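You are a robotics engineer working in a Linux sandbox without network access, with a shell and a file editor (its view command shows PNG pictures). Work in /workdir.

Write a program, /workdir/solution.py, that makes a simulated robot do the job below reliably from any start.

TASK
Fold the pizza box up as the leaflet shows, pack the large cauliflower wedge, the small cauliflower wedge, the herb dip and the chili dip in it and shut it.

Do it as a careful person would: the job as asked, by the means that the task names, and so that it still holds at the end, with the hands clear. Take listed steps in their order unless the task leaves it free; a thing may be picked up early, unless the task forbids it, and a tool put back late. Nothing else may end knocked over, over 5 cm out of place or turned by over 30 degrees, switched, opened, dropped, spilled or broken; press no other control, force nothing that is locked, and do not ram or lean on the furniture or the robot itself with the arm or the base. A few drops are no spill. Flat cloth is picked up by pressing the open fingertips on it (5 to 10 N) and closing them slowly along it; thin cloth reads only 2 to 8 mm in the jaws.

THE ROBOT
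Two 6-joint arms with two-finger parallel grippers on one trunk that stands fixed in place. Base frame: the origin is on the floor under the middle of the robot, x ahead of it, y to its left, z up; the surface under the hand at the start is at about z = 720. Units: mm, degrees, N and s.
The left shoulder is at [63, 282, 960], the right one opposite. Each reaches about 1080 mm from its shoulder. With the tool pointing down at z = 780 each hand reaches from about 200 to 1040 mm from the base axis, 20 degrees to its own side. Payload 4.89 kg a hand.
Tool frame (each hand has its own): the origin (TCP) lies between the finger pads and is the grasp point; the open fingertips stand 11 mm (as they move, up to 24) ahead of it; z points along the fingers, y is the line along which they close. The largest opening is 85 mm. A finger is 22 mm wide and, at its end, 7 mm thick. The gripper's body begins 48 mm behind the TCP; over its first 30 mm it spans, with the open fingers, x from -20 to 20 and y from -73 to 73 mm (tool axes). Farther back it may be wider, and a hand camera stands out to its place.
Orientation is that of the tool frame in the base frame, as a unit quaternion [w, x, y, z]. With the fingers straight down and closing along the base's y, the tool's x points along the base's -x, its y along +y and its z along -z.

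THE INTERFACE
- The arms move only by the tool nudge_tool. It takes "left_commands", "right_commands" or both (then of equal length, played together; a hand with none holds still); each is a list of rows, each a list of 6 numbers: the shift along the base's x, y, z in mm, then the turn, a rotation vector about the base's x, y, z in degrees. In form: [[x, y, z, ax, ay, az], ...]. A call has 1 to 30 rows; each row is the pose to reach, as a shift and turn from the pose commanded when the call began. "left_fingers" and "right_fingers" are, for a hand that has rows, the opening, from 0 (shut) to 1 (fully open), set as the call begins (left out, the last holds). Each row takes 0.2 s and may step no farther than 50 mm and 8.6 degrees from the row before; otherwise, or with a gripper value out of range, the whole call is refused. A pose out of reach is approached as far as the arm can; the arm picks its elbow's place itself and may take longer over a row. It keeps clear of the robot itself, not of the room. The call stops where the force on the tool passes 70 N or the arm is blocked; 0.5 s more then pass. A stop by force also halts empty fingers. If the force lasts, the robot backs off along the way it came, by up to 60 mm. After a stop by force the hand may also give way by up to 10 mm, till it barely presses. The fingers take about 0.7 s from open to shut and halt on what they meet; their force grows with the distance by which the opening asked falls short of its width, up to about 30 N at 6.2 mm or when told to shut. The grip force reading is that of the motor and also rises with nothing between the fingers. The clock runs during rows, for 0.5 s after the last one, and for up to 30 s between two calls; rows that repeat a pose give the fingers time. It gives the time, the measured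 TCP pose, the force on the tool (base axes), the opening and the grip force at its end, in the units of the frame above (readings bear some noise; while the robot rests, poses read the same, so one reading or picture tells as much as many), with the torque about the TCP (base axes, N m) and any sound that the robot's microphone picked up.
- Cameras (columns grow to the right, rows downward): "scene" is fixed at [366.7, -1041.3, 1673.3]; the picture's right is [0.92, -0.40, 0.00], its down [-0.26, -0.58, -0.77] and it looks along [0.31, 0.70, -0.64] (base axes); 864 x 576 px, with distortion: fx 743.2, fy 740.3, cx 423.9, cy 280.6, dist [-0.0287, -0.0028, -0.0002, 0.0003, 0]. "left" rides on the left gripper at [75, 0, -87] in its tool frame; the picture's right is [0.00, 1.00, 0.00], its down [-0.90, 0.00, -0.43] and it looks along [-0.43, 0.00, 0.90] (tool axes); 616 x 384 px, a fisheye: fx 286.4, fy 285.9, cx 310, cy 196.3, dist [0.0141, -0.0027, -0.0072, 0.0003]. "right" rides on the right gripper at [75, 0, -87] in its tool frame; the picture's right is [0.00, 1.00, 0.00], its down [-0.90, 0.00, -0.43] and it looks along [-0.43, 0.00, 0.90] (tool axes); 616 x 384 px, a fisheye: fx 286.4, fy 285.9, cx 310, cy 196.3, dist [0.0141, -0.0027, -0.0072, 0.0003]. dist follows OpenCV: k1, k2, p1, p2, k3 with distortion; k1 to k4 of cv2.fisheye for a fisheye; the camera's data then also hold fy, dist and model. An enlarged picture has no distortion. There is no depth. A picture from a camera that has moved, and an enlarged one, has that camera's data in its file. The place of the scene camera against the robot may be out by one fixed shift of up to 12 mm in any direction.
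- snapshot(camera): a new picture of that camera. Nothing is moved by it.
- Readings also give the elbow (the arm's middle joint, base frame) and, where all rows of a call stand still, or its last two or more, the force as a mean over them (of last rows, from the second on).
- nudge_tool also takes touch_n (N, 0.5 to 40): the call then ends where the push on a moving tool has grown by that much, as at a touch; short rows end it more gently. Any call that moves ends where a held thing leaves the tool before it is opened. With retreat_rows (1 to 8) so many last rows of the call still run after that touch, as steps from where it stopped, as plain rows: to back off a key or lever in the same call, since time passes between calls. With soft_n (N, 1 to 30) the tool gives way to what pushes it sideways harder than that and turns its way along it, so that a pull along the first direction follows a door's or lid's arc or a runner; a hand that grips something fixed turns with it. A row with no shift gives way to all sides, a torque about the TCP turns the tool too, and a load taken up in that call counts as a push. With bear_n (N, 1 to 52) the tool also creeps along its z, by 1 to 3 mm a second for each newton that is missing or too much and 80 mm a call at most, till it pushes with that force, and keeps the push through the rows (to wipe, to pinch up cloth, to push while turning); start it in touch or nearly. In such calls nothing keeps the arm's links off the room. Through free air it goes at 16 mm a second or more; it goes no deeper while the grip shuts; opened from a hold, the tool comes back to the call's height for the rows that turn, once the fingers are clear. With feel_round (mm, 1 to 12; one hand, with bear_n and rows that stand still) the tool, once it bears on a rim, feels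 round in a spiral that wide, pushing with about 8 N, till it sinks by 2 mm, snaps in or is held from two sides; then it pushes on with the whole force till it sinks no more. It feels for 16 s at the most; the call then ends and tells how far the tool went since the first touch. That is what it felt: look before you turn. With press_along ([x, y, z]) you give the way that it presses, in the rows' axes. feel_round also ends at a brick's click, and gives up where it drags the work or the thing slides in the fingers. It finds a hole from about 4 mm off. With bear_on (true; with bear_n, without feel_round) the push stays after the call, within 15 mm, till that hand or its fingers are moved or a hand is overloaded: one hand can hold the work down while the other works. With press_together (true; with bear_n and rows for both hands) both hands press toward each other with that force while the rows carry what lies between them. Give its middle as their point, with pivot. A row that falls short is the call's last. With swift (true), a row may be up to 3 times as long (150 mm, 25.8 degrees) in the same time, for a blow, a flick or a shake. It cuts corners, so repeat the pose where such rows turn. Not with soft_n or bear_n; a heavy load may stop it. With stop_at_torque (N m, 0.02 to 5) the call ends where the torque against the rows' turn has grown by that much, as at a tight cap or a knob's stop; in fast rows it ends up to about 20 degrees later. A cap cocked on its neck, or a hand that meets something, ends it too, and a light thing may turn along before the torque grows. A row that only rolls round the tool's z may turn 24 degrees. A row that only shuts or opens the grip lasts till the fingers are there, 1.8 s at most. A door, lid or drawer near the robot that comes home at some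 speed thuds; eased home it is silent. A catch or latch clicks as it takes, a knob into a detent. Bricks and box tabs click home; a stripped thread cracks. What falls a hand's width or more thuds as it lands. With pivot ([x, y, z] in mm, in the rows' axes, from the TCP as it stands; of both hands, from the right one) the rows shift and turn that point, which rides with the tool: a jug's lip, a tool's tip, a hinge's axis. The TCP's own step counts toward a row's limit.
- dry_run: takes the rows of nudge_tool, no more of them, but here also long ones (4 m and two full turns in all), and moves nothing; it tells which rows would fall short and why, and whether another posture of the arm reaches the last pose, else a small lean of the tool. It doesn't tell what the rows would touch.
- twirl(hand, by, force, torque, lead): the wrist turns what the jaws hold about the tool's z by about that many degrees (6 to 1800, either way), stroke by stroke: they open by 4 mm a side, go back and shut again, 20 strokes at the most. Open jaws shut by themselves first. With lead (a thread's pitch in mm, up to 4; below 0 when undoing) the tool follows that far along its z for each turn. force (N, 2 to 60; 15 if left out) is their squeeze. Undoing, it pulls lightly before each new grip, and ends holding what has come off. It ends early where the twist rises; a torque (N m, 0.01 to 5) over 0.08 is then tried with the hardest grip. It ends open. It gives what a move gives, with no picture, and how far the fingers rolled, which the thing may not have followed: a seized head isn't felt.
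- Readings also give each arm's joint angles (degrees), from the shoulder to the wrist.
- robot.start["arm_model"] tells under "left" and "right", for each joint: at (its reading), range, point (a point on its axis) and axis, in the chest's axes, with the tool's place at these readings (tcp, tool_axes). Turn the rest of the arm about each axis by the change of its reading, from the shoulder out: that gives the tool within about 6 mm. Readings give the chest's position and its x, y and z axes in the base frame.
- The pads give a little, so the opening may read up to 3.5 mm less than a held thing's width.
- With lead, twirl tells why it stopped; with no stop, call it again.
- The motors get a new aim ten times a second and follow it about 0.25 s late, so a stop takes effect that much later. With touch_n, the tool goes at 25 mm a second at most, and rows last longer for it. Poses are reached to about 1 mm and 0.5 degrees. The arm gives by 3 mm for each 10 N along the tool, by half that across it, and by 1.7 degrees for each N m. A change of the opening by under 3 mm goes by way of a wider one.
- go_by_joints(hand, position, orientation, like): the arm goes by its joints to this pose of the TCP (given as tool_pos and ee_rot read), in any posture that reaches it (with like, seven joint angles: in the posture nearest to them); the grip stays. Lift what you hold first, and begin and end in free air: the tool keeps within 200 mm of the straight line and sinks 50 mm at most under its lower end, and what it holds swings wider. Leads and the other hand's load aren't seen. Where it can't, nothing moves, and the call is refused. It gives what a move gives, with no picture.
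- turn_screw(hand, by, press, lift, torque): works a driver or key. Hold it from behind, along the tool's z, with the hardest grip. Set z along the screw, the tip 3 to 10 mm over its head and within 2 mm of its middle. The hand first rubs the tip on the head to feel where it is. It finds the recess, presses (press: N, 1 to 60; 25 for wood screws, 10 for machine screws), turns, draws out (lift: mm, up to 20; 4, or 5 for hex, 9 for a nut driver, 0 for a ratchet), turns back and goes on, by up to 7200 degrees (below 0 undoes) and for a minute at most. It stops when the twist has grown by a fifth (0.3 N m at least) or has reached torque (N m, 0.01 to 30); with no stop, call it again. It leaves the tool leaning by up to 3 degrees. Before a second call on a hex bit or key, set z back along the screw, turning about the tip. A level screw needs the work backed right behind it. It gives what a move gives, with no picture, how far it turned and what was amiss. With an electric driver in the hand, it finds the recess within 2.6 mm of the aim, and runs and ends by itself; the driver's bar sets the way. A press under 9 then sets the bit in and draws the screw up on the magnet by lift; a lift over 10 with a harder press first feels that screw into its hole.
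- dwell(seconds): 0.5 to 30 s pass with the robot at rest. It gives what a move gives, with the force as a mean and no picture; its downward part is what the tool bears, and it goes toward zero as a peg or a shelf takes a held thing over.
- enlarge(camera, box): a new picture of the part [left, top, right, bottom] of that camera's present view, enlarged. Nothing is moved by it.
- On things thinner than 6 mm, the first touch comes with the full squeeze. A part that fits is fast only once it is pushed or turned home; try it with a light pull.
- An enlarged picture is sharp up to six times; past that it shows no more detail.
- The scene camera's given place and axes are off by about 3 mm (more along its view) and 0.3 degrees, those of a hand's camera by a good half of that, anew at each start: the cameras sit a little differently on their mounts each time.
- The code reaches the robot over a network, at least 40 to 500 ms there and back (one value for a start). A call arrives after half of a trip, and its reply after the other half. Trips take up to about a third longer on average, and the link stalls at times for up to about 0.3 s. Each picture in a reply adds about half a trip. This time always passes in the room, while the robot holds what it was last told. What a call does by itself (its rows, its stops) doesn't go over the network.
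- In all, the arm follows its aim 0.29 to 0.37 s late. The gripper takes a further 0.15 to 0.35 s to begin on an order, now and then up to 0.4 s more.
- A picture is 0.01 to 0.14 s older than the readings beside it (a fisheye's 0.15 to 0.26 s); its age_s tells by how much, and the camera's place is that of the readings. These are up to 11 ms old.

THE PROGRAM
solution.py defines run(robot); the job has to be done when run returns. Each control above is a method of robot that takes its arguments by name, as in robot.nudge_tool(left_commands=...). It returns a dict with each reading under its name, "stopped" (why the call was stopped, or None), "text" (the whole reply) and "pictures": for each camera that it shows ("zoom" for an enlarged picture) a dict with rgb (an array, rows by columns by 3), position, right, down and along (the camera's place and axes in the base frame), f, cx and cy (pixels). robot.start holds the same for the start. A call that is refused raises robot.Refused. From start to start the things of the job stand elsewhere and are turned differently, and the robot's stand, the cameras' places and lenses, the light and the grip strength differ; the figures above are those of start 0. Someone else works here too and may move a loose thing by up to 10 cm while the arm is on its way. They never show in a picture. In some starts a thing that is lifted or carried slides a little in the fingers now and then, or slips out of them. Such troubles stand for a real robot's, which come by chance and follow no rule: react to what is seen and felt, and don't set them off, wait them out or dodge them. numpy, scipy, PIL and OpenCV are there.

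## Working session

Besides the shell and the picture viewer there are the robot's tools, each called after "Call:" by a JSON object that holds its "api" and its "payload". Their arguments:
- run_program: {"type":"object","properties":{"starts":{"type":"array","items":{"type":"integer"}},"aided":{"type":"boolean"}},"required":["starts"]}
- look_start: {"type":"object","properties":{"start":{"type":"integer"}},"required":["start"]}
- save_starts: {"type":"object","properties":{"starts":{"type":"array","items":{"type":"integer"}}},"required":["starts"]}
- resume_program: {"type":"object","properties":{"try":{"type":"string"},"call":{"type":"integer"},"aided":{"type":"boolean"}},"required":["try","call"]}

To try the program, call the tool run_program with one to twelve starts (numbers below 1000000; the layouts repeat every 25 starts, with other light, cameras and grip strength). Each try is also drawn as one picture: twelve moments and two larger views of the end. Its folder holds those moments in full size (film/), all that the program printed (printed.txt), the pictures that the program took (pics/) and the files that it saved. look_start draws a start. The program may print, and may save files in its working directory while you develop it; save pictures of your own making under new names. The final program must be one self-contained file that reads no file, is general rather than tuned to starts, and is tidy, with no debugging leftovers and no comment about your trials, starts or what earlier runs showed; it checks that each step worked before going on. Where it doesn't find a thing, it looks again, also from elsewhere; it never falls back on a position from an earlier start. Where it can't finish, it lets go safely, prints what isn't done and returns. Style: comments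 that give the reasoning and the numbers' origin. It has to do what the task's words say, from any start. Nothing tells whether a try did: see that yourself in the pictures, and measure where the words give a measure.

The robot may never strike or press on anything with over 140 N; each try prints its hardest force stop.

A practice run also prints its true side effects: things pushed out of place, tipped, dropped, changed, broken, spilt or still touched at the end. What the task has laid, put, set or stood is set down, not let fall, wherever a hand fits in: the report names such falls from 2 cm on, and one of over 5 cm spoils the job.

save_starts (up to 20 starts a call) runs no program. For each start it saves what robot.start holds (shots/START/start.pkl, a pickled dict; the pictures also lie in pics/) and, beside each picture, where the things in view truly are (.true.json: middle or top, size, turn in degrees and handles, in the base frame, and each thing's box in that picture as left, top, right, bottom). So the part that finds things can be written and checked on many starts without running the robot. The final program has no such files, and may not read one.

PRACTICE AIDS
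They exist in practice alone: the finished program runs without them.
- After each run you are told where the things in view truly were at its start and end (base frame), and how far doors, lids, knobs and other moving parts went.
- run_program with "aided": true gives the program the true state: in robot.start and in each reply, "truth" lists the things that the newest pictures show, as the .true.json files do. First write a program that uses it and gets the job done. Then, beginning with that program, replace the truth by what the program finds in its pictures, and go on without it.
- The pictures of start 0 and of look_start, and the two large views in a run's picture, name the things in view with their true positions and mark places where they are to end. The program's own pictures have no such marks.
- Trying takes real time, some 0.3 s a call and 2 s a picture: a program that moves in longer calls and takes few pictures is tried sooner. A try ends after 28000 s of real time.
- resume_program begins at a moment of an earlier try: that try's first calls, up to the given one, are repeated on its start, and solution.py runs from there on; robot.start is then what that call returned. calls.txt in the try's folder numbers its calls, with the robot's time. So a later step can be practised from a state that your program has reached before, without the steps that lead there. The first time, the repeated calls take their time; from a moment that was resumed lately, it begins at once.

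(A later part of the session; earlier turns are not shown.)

Call:
{"api": "run_program", "payload": {"starts": [12,13,14,15,16,17,18]}}

```text
start 12: the program ran to its end; ended at 766 s after 346 calls; force stops 0; side effects: none; picture: runs/064_start12/film.png
truly, at the start (base frame, mm): pizza box middle [754.0, -110.0, 721.0], turned 175.0 degrees; large cauliflower wedge middle [844.0, 225.0, 734.0], turned -94.0 degrees; pizza box inside top [754.0, -111.0, 723.0], turned 175.0 degrees; small cauliflower wedge middle [931.0, 217.0, 734.0], turned 86.0 degrees; herb dip middle [752.0, 273.0, 734.0], turned -94.0 degrees; chili dip middle [746.0, 191.0, 734.0], turned -94.0 degrees; door lever middle [489.0, 622.0, 1021.0], turned to -0.0 degrees (shut 0.0, open 40.0); pizza box right back ear middle [615.0, -231.0, 721.0], turned to 0.0 degrees (shut 90.0, open 0.0); pizza box right side middle [625.0, -99.0, 721.0], turned to 0.0 degrees (shut 90.0, open 0.0); pizza box right lid wing middle [614.0, -366.0, 721.0], turned to 0.0 degrees (shut 90.0, open 0.0); pizza box back wall middle [743.0, -243.0, 721.0], turned to -0.0 degrees (shut 90.0, open 0.0); small sheet pan middle [839.0, 225.0, 725.0], turned -94.0 degrees; pizza box right front ear middle [636.0, 33.0, 721.0], turned to -0.0 degrees (shut 90.0, open 0.0); pizza box lid middle [733.0, -372.0, 721.0], turned to 0.0 degrees (shut 90.0, open 0.0)
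truly, at the end (base frame, mm): pizza box middle [702.0, -133.0, 721.0], turned 180.0 degrees; pizza box wall top middle [703.0, -30.0, 776.0], turned to 94.4 degrees (shut 90.0, open 0.0); pizza box lid flap middle [703.0, -38.0, 752.0], turned to 87.1 degrees (shut 90.0, open 0.0); pizza box front wall middle [703.0, -27.0, 749.0], turned to 89.5 degrees (shut 90.0, open 0.0); pizza box inner wall middle [703.0, -34.0, 749.0], turned to 84.8 degrees (shut 90.0, open 0.0); pizza box back wall middle [701.0, -241.0, 749.0], turned to 87.7 degrees (shut 90.0, open 0.0); pizza box lid middle [702.0, -141.0, 776.0], turned to 92.6 degrees (shut 90.0, open 0.0); pizza box left side middle [804.0, -134.0, 749.0], turned to 89.7 degrees (shut 90.0, open 0.0); pizza box right lid wing middle [606.0, -136.0, 754.0], turned to 91.9 degrees (shut 90.0, open 0.0); pizza box right side middle [601.0, -133.0, 749.0], turned to 89.7 degrees (shut 90.0, open 0.0); small sheet pan middle [839.0, 225.0, 725.0], turned -94.0 degrees; pizza box leaflet middle [1092.0, -196.0, 853.0], turned -88.0 degrees
truly, parts that move: door lever turns from 0 (shut) to 40 (open) degrees: -0 at the start, -0 to -0 on the way, -0 at the end; pizza box right back ear turns from 90 (shut) to 0 (open) degrees: 0 at the start, -27.9 to 146.2 on the way, 89.5 at the end; pizza box right side turns from 90 (shut) to 0 (open) degrees: 0 at the start, 0 to 146.9 on the way, 89.7 at the end; pizza box right lid wing turns from 90 (shut) to 0 (open) degrees: 0 at the start, 0 to 156.4 on the way, 91.9 at the end; pizza box back wall turns from 90 (shut) to 0 (open) degrees: -0 at the start, -1.1 to 90.5 on the way, 87.7 at the end; pizza box right front ear turns from 90 (shut) to 0 (open) degrees: -0 at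 the start, -27.9 to 146.5 on the way, 89.6 at the end; pizza box lid turns from 90 (shut) to 0 (open) degrees: 0 at the start, -0.2 to 92.6 on the way, 92.6 at the end; pizza box inner wall turns from 90 (shut) to 0 (open) degrees: 0 at the start, 0 to 109.2 on the way, 84.8 at the end
The box is folded, packed and shut.

start 13: the program ran to its end; ended at 812 s after 358 calls; force stops 0; side effects: none; picture: runs/064_start13/film.png
truly, at the start (base frame, mm): pizza box middle [767.0, -100.0, 721.0], turned -174.0 degrees; large cauliflower wedge middle [922.0, 273.0, 734.0], turned -63.0 degrees; pizza box inside top [767.0, -102.0, 723.0], turned -174.0 degrees; small cauliflower wedge middle [1002.0, 311.0, 734.0], turned 117.0 degrees; herb dip middle [819.0, 266.0, 734.0], turned -63.0 degrees; chili dip middle [856.0, 193.0, 734.0], turned -63.0 degrees; door lever middle [489.0, 622.0, 1021.0], turned to -0.0 degrees (shut 0.0, open 40.0); pizza box right back ear middle [653.0, -246.0, 721.0], turned to 0.0 degrees (shut 90.0, open 0.0); pizza box right side middle [638.0, -114.0, 721.0], turned to 0.0 degrees (shut 90.0, open 0.0); pizza box back wall middle [782.0, -233.0, 721.0], turned to -0.0 degrees (shut 90.0, open 0.0); pizza box inner wall middle [745.0, 94.0, 721.0], turned to 0.0 degrees (shut 90.0, open 0.0); pizza box right lid wing middle [678.0, -379.0, 721.0], turned to 0.0 degrees (shut 90.0, open 0.0); pizza box right front ear middle [623.0, 17.0, 721.0], turned to -0.0 degrees (shut 90.0, open 0.0); small sheet pan middle [918.0, 270.0, 725.0], turned -63.0 degrees; pizza box wall top middle [748.0, 64.0, 721.0], turned to -0.0 degrees (shut 90.0, open 0.0); pizza box lid middle [796.0, -361.0, 721.0], turned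 to 0.0 degrees (shut 90.0, open 0.0)
truly, at the end (base frame, mm): pizza box inside top [709.0, -134.0, 723.0], turned 180.0 degrees; pizza box wall top middle [709.0, -29.0, 776.0], turned to 94.4 degrees (shut 90.0, open 0.0); pizza box lid flap middle [709.0, -37.0, 751.0], turned to 86.9 degrees (shut 90.0, open 0.0); pizza box front wall middle [709.0, -26.0, 749.0], turned to 89.5 degrees (shut 90.0, open 0.0); pizza box inner wall middle [709.0, -33.0, 749.0], turned to 84.8 degrees (shut 90.0, open 0.0); pizza box back wall middle [708.0, -240.0, 749.0], turned to 87.8 degrees (shut 90.0, open 0.0); pizza box lid middle [709.0, -139.0, 775.0], turned to 92.9 degrees (shut 90.0, open 0.0); pizza box left lid wing middle [804.0, -137.0, 753.0], turned to 93.3 degrees (shut 90.0, open 0.0); pizza box left side middle [810.0, -133.0, 749.0], turned to 89.7 degrees (shut 90.0, open 0.0); pizza box right lid wing middle [613.0, -135.0, 753.0], turned to 92.8 degrees (shut 90.0, open 0.0); pizza box right side middle [607.0, -132.0, 749.0], turned to 89.7 degrees (shut 90.0, open 0.0); pizza box leaflet middle [1072.0, -149.0, 853.0], turned -86.0 degrees; small sheet pan middle [921.0, 271.0, 725.0], turned -64.0 degrees
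truly, parts that move: door lever turns from 0 (shut) to 40 (open) degrees: -0 at the start, -0 to -0 on the way, -0 at the end; pizza box right back ear turns from 90 (shut) to 0 (open) degrees: 0 at the start, -30.8 to 146.8 on the way, 89.5 at the end; pizza box right side turns from 90 (shut) to 0 (open) degrees: 0 at the start, 0 to 147.6 on the way, 89.7 at the end; pizza box back wall turns from 90 (shut) to 0 (open) degrees: -0 at the start, -1.1 to 90.5 on the way, 87.8 at the end; pizza box inner wall turns from 90 (shut) to 0 (open) degrees: 0 at the start, 0 to 108.9 on the way, 84.8 at the end; pizza box right lid wing turns from 90 (shut) to 0 (open) degrees: 0 at the start, 0 to 157.3 on the way, 92.8 at the end; pizza box right front ear turns from 90 (shut) to 0 (open) degrees: -0 at the start, -30.8 to 146.8 on the way, 89.6 at the end; pizza box wall top turns from 90 (shut) to 0 (open) degrees: -0 at the start, -0 to 98.4 on the way, 94.4 at the end
The box is folded, packed and shut.

start 14: the program ran to its end; ended at 902 s after 367 calls; force stops 0; side effects: none; picture: runs/064_start14/film.png
truly, at the start (base frame, mm): pizza box middle [762.0, -67.0, 721.0], turned 165.0 degrees; large cauliflower wedge middle [833.0, 276.0, 734.0], turned 95.0 degrees; pizza box inside top [762.0, -69.0, 723.0], turned 165.0 degrees; small cauliflower wedge middle [745.0, 270.0, 734.0], turned -85.0 degrees; herb dip middle [931.0, 245.0, 734.0], turned 95.0 degrees; chili dip middle [923.0, 327.0, 734.0], turned 95.0 degrees; pizza box right back ear middle [603.0, -161.0, 721.0], turned to 0.0 degrees (shut 90.0, open 0.0); pizza box right lid wing middle [578.0, -294.0, 721.0], turned to 0.0 degrees (shut 90.0, open 0.0);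 pizza box right side middle [638.0, -33.0, 721.0], turned to 0.0 degrees (shut 90.0, open 0.0); pizza box back wall middle [727.0, -197.0, 721.0], turned to -0.0 degrees (shut 90.0, open 0.0); pizza box lid middle [693.0, -321.0, 721.0], turned to 0.0 degrees (shut 90.0, open 0.0); small sheet pan middle [837.0, 277.0, 725.0], turned 95.0 degrees; pizza box right front ear middle [673.0, 95.0, 721.0], turned to -0.0 degrees (shut 90.0, open 0.0); pizza box lid flap middle [661.0, -441.0, 721.0], turned to 0.0 degrees (shut 90.0, open 0.0); pizza box left back ear middle [852.0, -229.0, 721.0], turned to 0.0 degrees (shut 90.0, open 0.0); pizza box left lid wing middle [807.0, -356.0, 721.0], turned to 0.0 degrees (shut 90.0, open 0.0)
truly, at the end (base frame, mm): pizza box middle [706.0, -100.0, 721.0], turned 179.0 degrees; pizza box wall top middle [708.0, 3.0, 776.0], turned to 93.5 degrees (shut 90.0, open 0.0); pizza box lid flap middle [708.0, -5.0, 752.0], turned to 87.1 degrees (shut 90.0, open 0.0); pizza box front wall middle [708.0, 6.0, 749.0], turned to 89.5 degrees (shut 90.0, open 0.0); pizza box inner wall middle [708.0, -1.0, 749.0], turned to 85.7 degrees (shut 90.0, open 0.0); pizza box back wall middle [704.0, -208.0, 749.0], turned to 87.7 degrees (shut 90.0, open 0.0); pizza box lid middle [706.0, -107.0, 776.0], turned to 92.7 degrees (shut 90.0, open 0.0); pizza box left lid wing middle [801.0, -106.0, 754.0], turned to 94.8 degrees (shut 90.0, open 0.0); pizza box right front ear middle [635.0, 4.0, 749.0], turned to 89.6 degrees (shut 90.0, open 0.0); pizza box left side middle [808.0, -102.0, 749.0], turned to 89.6 degrees (shut 90.0, open 0.0); pizza box right lid wing middle [611.0, -102.0, 754.0], turned to 94.4 degrees (shut 90.0, open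 0.0); pizza box right side middle [604.0, -99.0, 749.0], turned to 89.6 degrees (shut 90.0, open 0.0); small sheet pan middle [837.0, 277.0, 725.0], turned 95.0 degrees; pizza box leaflet middle [1163.0, -215.0, 853.0], turned -93.0 degrees
truly, parts that move: pizza box right back ear turns from 90 (shut) to 0 (open) degrees: 0 at the start, -29.3 to 144.9 on the way, 89.5 at the end; pizza box right lid wing turns from 90 (shut) to 0 (open) degrees: 0 at the start, 0 to 159.9 on the way, 94.4 at the end; pizza box right side turns from 90 (shut) to 0 (open) degrees: 0 at the start, 0 to 147.3 on the way, 89.6 at the end; pizza box back wall turns from 90 (shut) to 0 (open) degrees: -0 at the start, -1.6 to 90.5 on the way, 87.7 at the end; pizza box lid turns from 90 (shut) to 0 (open) degrees: 0 at the start, -0.2 to 92.7 on the way, 92.7 at the end; pizza box right front ear turns from 90 (shut) to 0 (open) degrees: -0 at the start, -29.3 to 147.2 on the way, 89.6 at the end; pizza box lid flap turns from 90 (shut) to 0 (open) degrees: 0 at the start, 0 to 106.3 on the way, 87.1 at the end; pizza box left back ear turns from 90 (shut) to 0 (open) degrees: 0 at the start, -27.9 to 145 on the way, 89.5 at the end
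Could not pack the chili dip: it has been moved.
The box is folded, packed and shut.

start 15: the program ran to its end; ended at 919 s after 398 calls; force stops 0; side effects: none; picture: runs/064_start15/film.png
truly, at the start (base frame, mm): pizza box middle [731.0, -48.0, 721.0], turned -176.0 degrees; large cauliflower wedge middle [845.0, 270.0, 734.0], turned -87.0 degrees; pizza box inside top [731.0, -49.0, 723.0], turned -176.0 degrees; small cauliflower wedge middle [933.0, 273.0, 734.0], turned 93.0 degrees; herb dip middle [748.0, 306.0, 734.0], turned -87.0 degrees; chili dip middle [752.0, 224.0, 734.0], turned -87.0 degrees; pizza box right side middle [602.0, -57.0, 721.0], turned to 0.0 degrees (shut 90.0, open 0.0); pizza box right back ear middle [612.0, -189.0, 721.0], turned to 0.0 degrees (shut 90.0, open 0.0); door lever middle [489.0, 672.0, 1021.0], turned to -0.0 degrees (shut 0.0, open 40.0); pizza box back wall middle [740.0, -182.0, 721.0], turned to -0.0 degrees (shut 90.0, open 0.0); pizza box right front ear middle [593.0, 75.0, 721.0], turned to -0.0 degrees (shut 90.0, open 0.0); pizza box right lid wing middle [631.0, -322.0, 721.0], turned to 0.0 degrees (shut 90.0, open 0.0); pizza box front wall middle [721.0, 86.0, 721.0], turned to -0.0 degrees (shut 90.0, open 0.0); pizza box lid middle [750.0, -310.0, 721.0], turned to 0.0 degrees (shut 90.0, open 0.0); pizza box wall top middle [719.0, 117.0, 721.0], turned to -0.0 degrees (shut 90.0, open 0.0); pizza box inner wall middle [717.0, 147.0, 721.0], turned to 0.0 degrees (shut 90.0, open 0.0)
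truly, at the end (base frame, mm): pizza box wall top middle [700.0, 26.0, 776.0], turned to 93.8 degrees (shut 90.0, open 0.0); pizza box lid flap middle [701.0, 17.0, 753.0], turned to 87.3 degrees (shut 90.0, open 0.0); pizza box front wall middle [700.0, 29.0, 749.0], turned to 89.5 degrees (shut 90.0, open 0.0); pizza box inner wall middle [701.0, 22.0, 749.0], turned to 85.5 degrees (shut 90.0, open 0.0); pizza box back wall middle [702.0, -186.0, 749.0], turned to 87.7 degrees (shut 90.0, open 0.0); pizza box lid middle [701.0, -85.0, 776.0], turned to 92.4 degrees (shut 90.0, open 0.0); pizza box left side middle [803.0, -77.0, 749.0], turned to 89.7 degrees (shut 90.0, open 0.0); pizza box right lid wing middle [606.0, -82.0, 754.0], turned to 93.8 degrees (shut 90.0, open 0.0); pizza box right side middle [600.0, -79.0, 749.0], turned to 89.7 degrees (shut 90.0, open 0.0); small sheet pan middle [840.0, 269.0, 725.0], turned -87.0 degrees; pizza box leaflet middle [1117.0, -157.0, 853.0], turned -105.0 degrees
truly, parts that move: pizza box right side turns from 90 (shut) to 0 (open) degrees: 0 at the start, 0 to 146.7 on the way, 89.7 at the end; pizza box right back ear turns from 90 (shut) to 0 (open) degrees: 0 at the start, -27.9 to 146.5 on the way, 89.5 at the end; door lever turns from 0 (shut) to 40 (open) degrees: -0 at the start, -0 to -0 on the way, -0 at the end; pizza box back wall turns from 90 (shut) to 0 (open) degrees: -0 at the start, -1.9 to 90.5 on the way, 87.7 at the end; pizza box right front ear turns from 90 (shut) to 0 (open) degrees: -0 at the start, -27.9 to 147.9 on the way, 89.6 at the end; pizza box right lid wing turns from 90 (shut) to 0 (open) degrees: 0 at the start, 0 to 158.8 on the way, 93.8 at the end; pizza box front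 wall turns from 90 (shut) to 0 (open) degrees: -0 at the start, -0 to 90.6 on the way, 89.5 at the end; pizza box lid turns from 90 (shut) to 0 (open) degrees: 0 at the start, -0.2 to 92.4 on the way, 92.4 at the end
The box is folded, packed and shut.

start 16: the program ran to its end; ended at 854 s after 350 calls; force stops 0; side effects: none; picture: runs/064_start16/film.png
truly, at the start (base frame, mm): pizza box middle [739.0, -66.0, 721.0], turned 180.0 degrees; large cauliflower wedge middle [893.0, 247.0, 734.0], turned -90.0 degrees; pizza box inside top [739.0, -67.0, 723.0], turned 180.0 degrees; small cauliflower wedge middle [981.0, 244.0, 734.0], turned 90.0 degrees; herb dip middle [798.0, 287.0, 734.0], turned -90.0 degrees; chili dip middle [798.0, 205.0, 734.0], turned -90.0 degrees; pizza box right side middle [610.0, -66.0, 721.0], turned to 0.0 degrees (shut 90.0, open 0.0); pizza box right back ear middle [610.0, -198.0, 721.0], turned to 0.0 degrees (shut 90.0, open 0.0); pizza box right front ear middle [610.0, 67.0, 721.0], turned to -0.0 degrees (shut 90.0, open 0.0); pizza box back wall middle [739.0, -200.0, 721.0], turned to -0.0 degrees (shut 90.0, open 0.0); pizza box right lid wing middle [620.0, -333.0, 721.0], turned to 0.0 degrees (shut 90.0, open 0.0); door lever middle [439.0, 672.0, 1021.0], turned to -0.0 degrees (shut 0.0, open 40.0); pizza box inner wall middle [739.0, 130.0, 721.0], turned to 0.0 degrees (shut 90.0, open 0.0); pizza box front wall middle [739.0, 69.0, 721.0], turned to -0.0 degrees (shut 90.0, open 0.0); pizza box wall top middle [739.0, 100.0, 721.0], turned to -0.0 degrees (shut 90.0, open 0.0); pizza box lid middle [739.0, -329.0, 721.0], turned to 0.0 degrees (shut 90.0, open 0.0)
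truly, at the end (base frame, mm): pizza box inside top [658.0, -95.0, 723.0], turned -180.0 degrees; pizza box wall top middle [657.0, 10.0, 776.0], turned to 93.6 degrees (shut 90.0, open 0.0); pizza box lid flap middle [657.0, 2.0, 751.0], turned to 86.8 degrees (shut 90.0, open 0.0); pizza box front wall middle [657.0, 13.0, 749.0], turned to 89.5 degrees (shut 90.0, open 0.0); pizza box inner wall middle [657.0, 6.0, 749.0], turned to 85.7 degrees (shut 90.0, open 0.0); pizza box back wall middle [658.0, -201.0, 749.0], turned to 87.8 degrees (shut 90.0, open 0.0); pizza box lid middle [658.0, -101.0, 775.0], turned to 93.0 degrees (shut 90.0, open 0.0); pizza box left side middle [759.0, -93.0, 749.0], turned to 89.6 degrees (shut 90.0, open 0.0); pizza box right lid wing middle [562.0, -98.0, 753.0], turned to 94.0 degrees (shut 90.0, open 0.0); pizza box right side middle [556.0, -94.0, 749.0], turned to 89.6 degrees (shut 90.0, open 0.0); small sheet pan middle [888.0, 246.0, 725.0], turned -90.0 degrees; pizza box leaflet middle [1062.0, -216.0, 853.0], turned -97.0 degrees
truly, parts that move: pizza box right side turns from 90 (shut) to 0 (open) degrees: 0 at the start, 0 to 147 on the way, 89.6 at the end; pizza box right back ear turns from 90 (shut) to 0 (open) degrees: 0 at the start, -28 to 145.2 on the way, 89.5 at the end; pizza box right front ear turns from 90 (shut) to 0 (open) degrees: -0 at the start, -28 to 146.4 on the way, 89.6 at the end; pizza box back wall turns from 90 (shut) to 0 (open) degrees: -0 at the start, -2.1 to 90.5 on the way, 87.8 at the end; pizza box right lid wing turns from 90 (shut) to 0 (open) degrees: 0 at the start, 0 to 159.1 on the way, 94 at the end; door lever turns from 0 (shut) to 40 (open) degrees: -0 at the start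, -0 to -0 on the way, -0 at the end; pizza box inner wall turns from 90 (shut) to 0 (open) degrees: 0 at the start, 0 to 109.9 on the way, 85.7 at the end; pizza box front wall turns from 90 (shut) to 0 (open) degrees: -0 at the start, -0.1 to 90.5 on the way, 89.5 at the end
The box is folded, packed and shut.

start 17: the program ran to its end; ended at 890 s after 373 calls; force stops 0; side effects: none; picture: runs/064_start17/film.png
truly, at the start (base frame, mm): pizza box middle [768.0, -71.0, 721.0], turned 169.0 degrees; large cauliflower wedge middle [914.0, 214.0, 734.0], turned -104.0 degrees; pizza box inside top [768.0, -73.0, 723.0], turned 169.0 degrees; small cauliflower wedge middle [999.0, 190.0, 734.0], turned 76.0 degrees; herb dip middle [832.0, 276.0, 734.0], turned -104.0 degrees; chili dip middle [812.0, 197.0, 734.0], turned -104.0 degrees; pizza box right back ear middle [616.0, -177.0, 721.0], turned to 0.0 degrees (shut 90.0, open 0.0); pizza box right lid wing middle [600.0, -310.0, 721.0], turned to 0.0 degrees (shut 90.0, open 0.0); pizza box right front ear middle [667.0, 84.0, 721.0], turned to -0.0 degrees (shut 90.0, open 0.0); pizza box back wall middle [743.0, -203.0, 721.0], turned to -0.0 degrees (shut 90.0, open 0.0); pizza box lid middle [718.0, -330.0, 721.0], turned to 0.0 degrees (shut 90.0, open 0.0); pizza box right side middle [642.0, -46.0, 721.0], turned to 0.0 degrees (shut 90.0, open 0.0); pizza box lid flap middle [694.0, -452.0, 721.0], turned to 0.0 degrees (shut 90.0, open 0.0); pizza box left lid wing middle [834.0, -356.0, 721.0], turned to 0.0 degrees (shut 90.0, open 0.0); pizza box left back ear middle [870.0, -226.0, 721.0], turned to 0.0 degrees (shut 90.0, open 0.0); pizza box inner wall middle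 [806.0, 121.0, 721.0], turned to 0.0 degrees (shut 90.0, open 0.0)
truly, at the end (base frame, mm): pizza box wall top middle [713.0, 4.0, 776.0], turned to 94.4 degrees (shut 90.0, open 0.0); pizza box lid flap middle [713.0, -4.0, 752.0], turned to 87.2 degrees (shut 90.0, open 0.0); pizza box front wall middle [713.0, 8.0, 749.0], turned to 89.5 degrees (shut 90.0, open 0.0); pizza box inner wall middle [713.0, 1.0, 749.0], turned to 84.8 degrees (shut 90.0, open 0.0); pizza box back wall middle [707.0, -207.0, 749.0], turned to 87.7 degrees (shut 90.0, open 0.0); pizza box lid middle [710.0, -106.0, 776.0], turned to 92.6 degrees (shut 90.0, open 0.0); pizza box left side middle [812.0, -102.0, 749.0], turned to 89.8 degrees (shut 90.0, open 0.0); pizza box right lid wing middle [614.0, -100.0, 754.0], turned to 93.2 degrees (shut 90.0, open 0.0); pizza box right side middle [609.0, -96.0, 749.0], turned to 89.7 degrees (shut 90.0, open 0.0); small sheet pan middle [910.0, 214.0, 725.0], turned -104.0 degrees; pizza box leaflet middle [1118.0, -276.0, 853.0], turned -74.0 degrees
truly, parts that move: pizza box right back ear turns from 90 (shut) to 0 (open) degrees: 0 at the start, -27.9 to 147 on the way, 89.5 at the end; pizza box right lid wing turns from 90 (shut) to 0 (open) degrees: 0 at the start, 0 to 158.1 on the way, 93.2 at the end; pizza box right front ear turns from 90 (shut) to 0 (open) degrees: -0 at the start, -27.9 to 147.2 on the way, 89.6 at the end; pizza box back wall turns from 90 (shut) to 0 (open) degrees: -0 at the start, -1.7 to 90.5 on the way, 87.7 at the end; pizza box lid turns from 90 (shut) to 0 (open) degrees: 0 at the start, -0.2 to 92.6 on the way, 92.6 at the end; pizza box right side turns from 90 (shut) to 0 (open) degrees: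 0 at the start, 0 to 146.4 on the way, 89.7 at the end; pizza box lid flap turns from 90 (shut) to 0 (open) degrees: 0 at the start, 0 to 106.6 on the way, 87.2 at the end; pizza box left lid wing turns from 90 (shut) to 0 (open) degrees: 0 at the start, 0 to 159.5 on the way, 93.9 at the end
Could not pack the herb dip: it has been moved.
The box is folded, packed and shut.

start 18: the program ran to its end; ended at 749 s after 345 calls; force stops 0; side effects: none; picture: runs/064_start18/film.png
truly, at the start (base frame, mm): pizza box middle [768.0, -99.0, 721.0], turned 180.0 degrees; large cauliflower wedge middle [802.0, 215.0, 734.0], turned -92.0 degrees; pizza box inside top [768.0, -101.0, 723.0], turned 180.0 degrees; small cauliflower wedge middle [889.0, 210.0, 734.0], turned 88.0 degrees; herb dip middle [708.0, 258.0, 734.0], turned -92.0 degrees; chili dip middle [705.0, 176.0, 734.0], turned -92.0 degrees; pizza box right side middle [639.0, -98.0, 721.0], turned to 0.0 degrees (shut 90.0, open 0.0); pizza box right back ear middle [638.0, -231.0, 721.0], turned to 0.0 degrees (shut 90.0, open 0.0); pizza box right front ear middle [640.0, 35.0, 721.0], turned to -0.0 degrees (shut 90.0, open 0.0); pizza box right lid wing middle [648.0, -365.0, 721.0], turned to 0.0 degrees (shut 90.0, open 0.0); pizza box back wall middle [767.0, -233.0, 721.0], turned to -0.0 degrees (shut 90.0, open 0.0); door lever middle [489.0, 622.0, 1021.0], turned to -0.0 degrees (shut 0.0, open 40.0); small sheet pan middle [797.0, 214.0, 725.0], turned -92.0 degrees; pizza box front wall middle [769.0, 35.0, 721.0], turned to -0.0 degrees (shut 90.0, open 0.0); pizza box lid middle [767.0, -362.0, 721.0], turned to 0.0 degrees (shut 90.0, open 0.0); pizza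 box inner wall middle [769.0, 97.0, 721.0], turned to 0.0 degrees (shut 90.0, open 0.0)
truly, at the end (base frame, mm): pizza box wall top middle [703.0, -29.0, 776.0], turned to 94.2 degrees (shut 90.0, open 0.0); pizza box lid flap middle [703.0, -37.0, 752.0], turned to 87.1 degrees (shut 90.0, open 0.0); pizza box front wall middle [703.0, -25.0, 749.0], turned to 89.5 degrees (shut 90.0, open 0.0); pizza box inner wall middle [703.0, -33.0, 749.0], turned to 85.0 degrees (shut 90.0, open 0.0); pizza box back wall middle [702.0, -240.0, 749.0], turned to 87.7 degrees (shut 90.0, open 0.0); pizza box lid middle [702.0, -139.0, 776.0], turned to 92.7 degrees (shut 90.0, open 0.0); pizza box left side middle [804.0, -133.0, 749.0], turned to 89.7 degrees (shut 90.0, open 0.0); pizza box right lid wing middle [607.0, -135.0, 754.0], turned to 93.3 degrees (shut 90.0, open 0.0); pizza box right side middle [601.0, -132.0, 749.0], turned to 89.7 degrees (shut 90.0, open 0.0); small sheet pan middle [797.0, 214.0, 725.0], turned -92.0 degrees; pizza box leaflet middle [1076.0, -234.0, 853.0], turned -92.0 degrees
truly, parts that move: pizza box right side turns from 90 (shut) to 0 (open) degrees: 0 at the start, 0 to 147 on the way, 89.7 at the end; pizza box right back ear turns from 90 (shut) to 0 (open) degrees: 0 at the start, -27.9 to 146.3 on the way, 89.5 at the end; pizza box right front ear turns from 90 (shut) to 0 (open) degrees: -0 at the start, -27.9 to 147.2 on the way, 89.6 at the end; pizza box right lid wing turns from 90 (shut) to 0 (open) degrees: 0 at the start, 0 to 158.4 on the way, 93.3 at the end; pizza box back wall turns from 90 (shut) to 0 (open) degrees: -0 at the start, -0.2 to 90.5 on the way, 87.7 at the end; door lever turns from 0 (shut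) to 40 (open) degrees: -0 at the start, -0 to -0 on the way, -0 at the end; pizza box front wall turns from 90 (shut) to 0 (open) degrees: -0 at the start, -0 to 90.6 on the way, 89.5 at the end; pizza box lid turns from 90 (shut) to 0 (open) degrees: 0 at the start, -0.2 to 92.7 on the way, 92.7 at the end
The box is folded, packed and shut.
```

```bash
cd /workdir && md5sum solution.py && ls runs | tail -12 && ls runs/064_start12 && ls runs/064_start12/pics | tail -15 && cat dev/sheet.py
```

```text
6bdac1a0ead6060a3f13d3129f6f72a7  solution.py
060_start53
061_start51
062_start51
063_start36
063_start51
064_start12
064_start13
064_start14
064_start15
064_start16
064_start17
064_start18
calls.txt
film
film.png
pics
printed.txt
solution.py
338_left.png
341_left.json
341_left.png
346_right.json
346_right.png
353_left.json
353_left.png
359_right.json
359_right.png
370_right.json
370_right.png
393_left.json
393_left.png
394_right.json
394_right.png
import sys,cv2,numpy as np
# sheet.py cols scale files...
cols=int(sys.argv[1]); s=float(sys.argv[2]); ims=[]
for f in sys.argv[3:]:
    i=cv2.imread(f); h,w=i.shape[:2]; k=min(616/w,384/h)*s
    i=cv2.resize(i,None,fx=k,fy=k,interpolation=cv2.INTER_AREA if k<1 else cv2.INTER_CUBIC)
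    o=np.zeros((int(384*s)+1,int(616*s)+1,3),np.uint8); o[:i.shape[0],:i.shape[1]]=i
    cv2.putText(o,f.split('/')[-1][:-4],(3,14),0,0.5,(0,255,255),1); ims.append(o)
while len(ims)%cols: ims.append(ims[0]*0)
cv2.imwrite('/workdir/pics/a.png',np.vstack([np.hstack(ims[r:r+cols]) for r in range(0,len(ims),cols)]))
```

View /workdir/runs/064_start12/film.png

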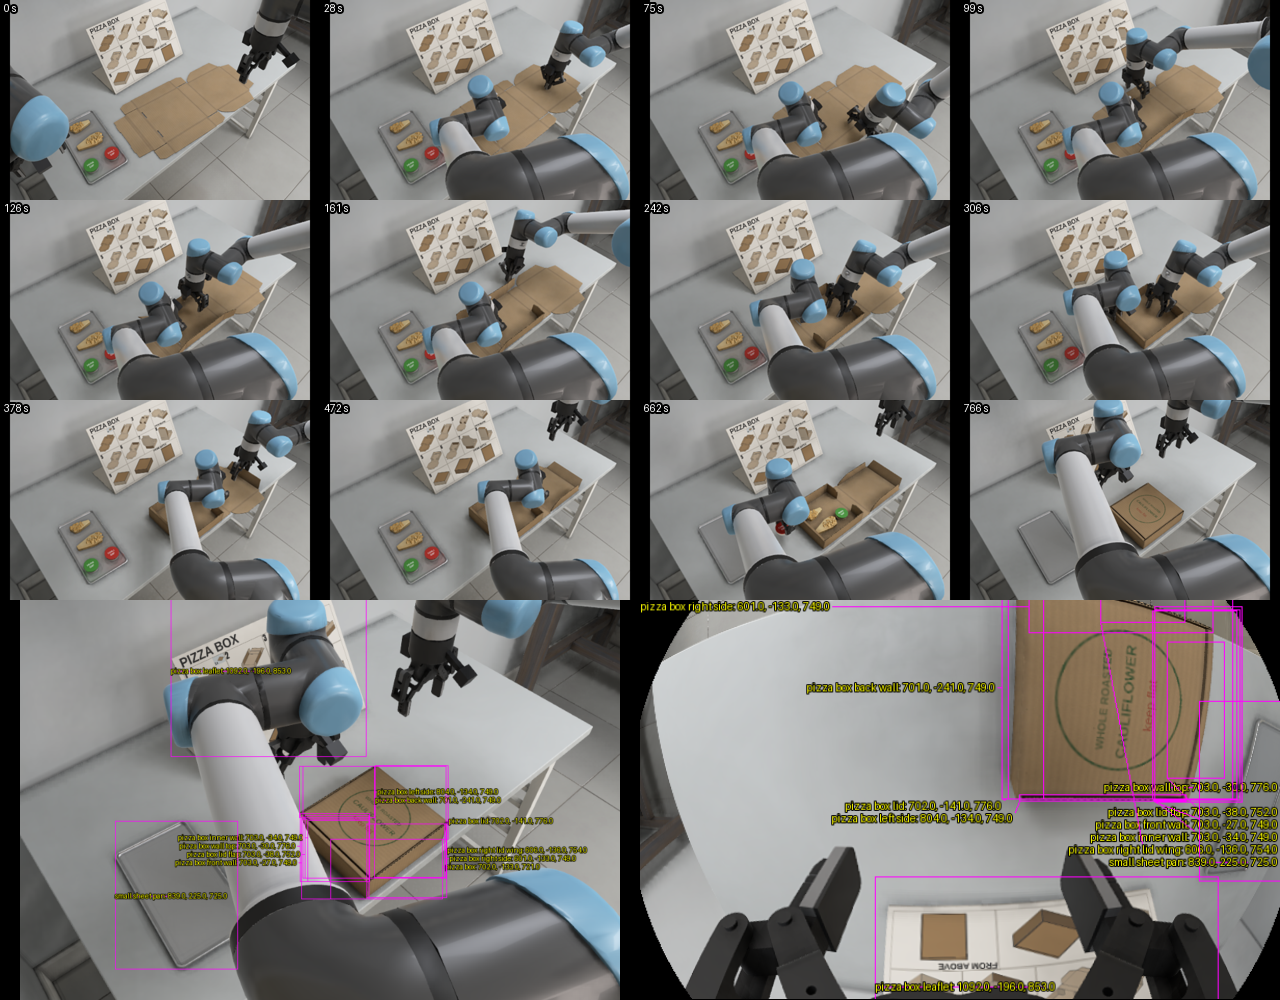

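```bash
cd /workdir && for s in 12 13 14 15 16 17 18; do echo "== $s"; cat runs/064_start$s/printed.txt | head -10; ls runs/064_start$s/pics/*left.png | tail -4 | xargs -n1 basename | tr '\n' ' '; echo; ls runs/064_start$s/film | tr '\n' ' '; echo; done; wc -l solution.py
```

```text
== 12
The box is folded, packed and shut.
338_left.png 341_left.png 353_left.png 393_left.png 
00_0s.png 01_28s.png 02_75s.png 03_99s.png 04_126s.png 05_161s.png 06_242s.png 07_306s.png 08_378s.png 09_472s.png 10_662s.png 11_766s.png 
== 13
The box is folded, packed and shut.
353_left.png 356_left.png 367_left.png 408_left.png 
00_0s.png 01_37s.png 02_65s.png 03_104s.png 04_133s.png 05_201s.png 06_259s.png 07_358s.png 08_444s.png 09_618s.png 10_724s.png 11_812s.png 
== 14
Could not pack the chili dip: it has been moved.
The box is folded, packed and shut.
364_left.png 367_left.png 378_left.png 419_left.png 
00_0s.png 01_40s.png 02_68s.png 03_104s.png 04_148s.png 05_218s.png 06_280s.png 07_398s.png 08_554s.png 09_725s.png 10_805s.png 11_902s.png 
== 15
The box is folded, packed and shut.
397_left.png 400_left.png 412_left.png 452_left.png 
00_0s.png 01_36s.png 02_69s.png 03_102s.png 04_149s.png 05_225s.png 06_288s.png 07_402s.png 08_556s.png 09_692s.png 10_815s.png 11_919s.png 
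== 16
The box is folded, packed and shut.
346_left.png 349_left.png 361_left.png 401_left.png 
00_0s.png 01_39s.png 02_67s.png 03_102s.png 04_147s.png 05_190s.png 06_279s.png 07_351s.png 08_489s.png 09_679s.png 10_753s.png 11_854s.png 
== 17
Could not pack the herb dip: it has been moved.
The box is folded, packed and shut.
369_left.png 372_left.png 383_left.png 424_left.png 
00_0s.png 01_38s.png 02_62s.png 03_103s.png 04_151s.png 05_201s.png 06_292s.png 07_367s.png 08_515s.png 09_718s.png 10_798s.png 11_890s.png 
== 18
The box is folded, packed and shut.
338_left.png 341_left.png 352_left.png 393_left.png 
00_0s.png 01_27s.png 02_72s.png 03_96s.png 04_120s.png 05_177s.png 06_234s.png 07_325s.png 08_406s.png 09_508s.png 10_702s.png 11_749s.png 
1491 solution.py
```

```bash
cd /workdir && cat > dev/verify.sh <<'EOF'
#!/bin/bash
# verify.sh RUN start... : last open-box picture, last hand picture and end frame of each try
run=$1; shift; files=""
for s in "$@"; do d=runs/${run}_start$s
 files="$files $(ls $d/pics/*left.png | tail -2 | head -1) $(ls $d/pics/*left.png | tail -1) $(ls $d/film/*.png | tail -1)"
done
python3 dev/sheet.py 3 0.8 $files
EOF
chmod +x dev/verify.sh; dev/verify.sh 064 12 13 14 15; cp pics/a.png pics/v1.png; dev/verify.sh 064 16 17 18; cp pics/a.png pics/v2.png
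```

```text
(no output)
```

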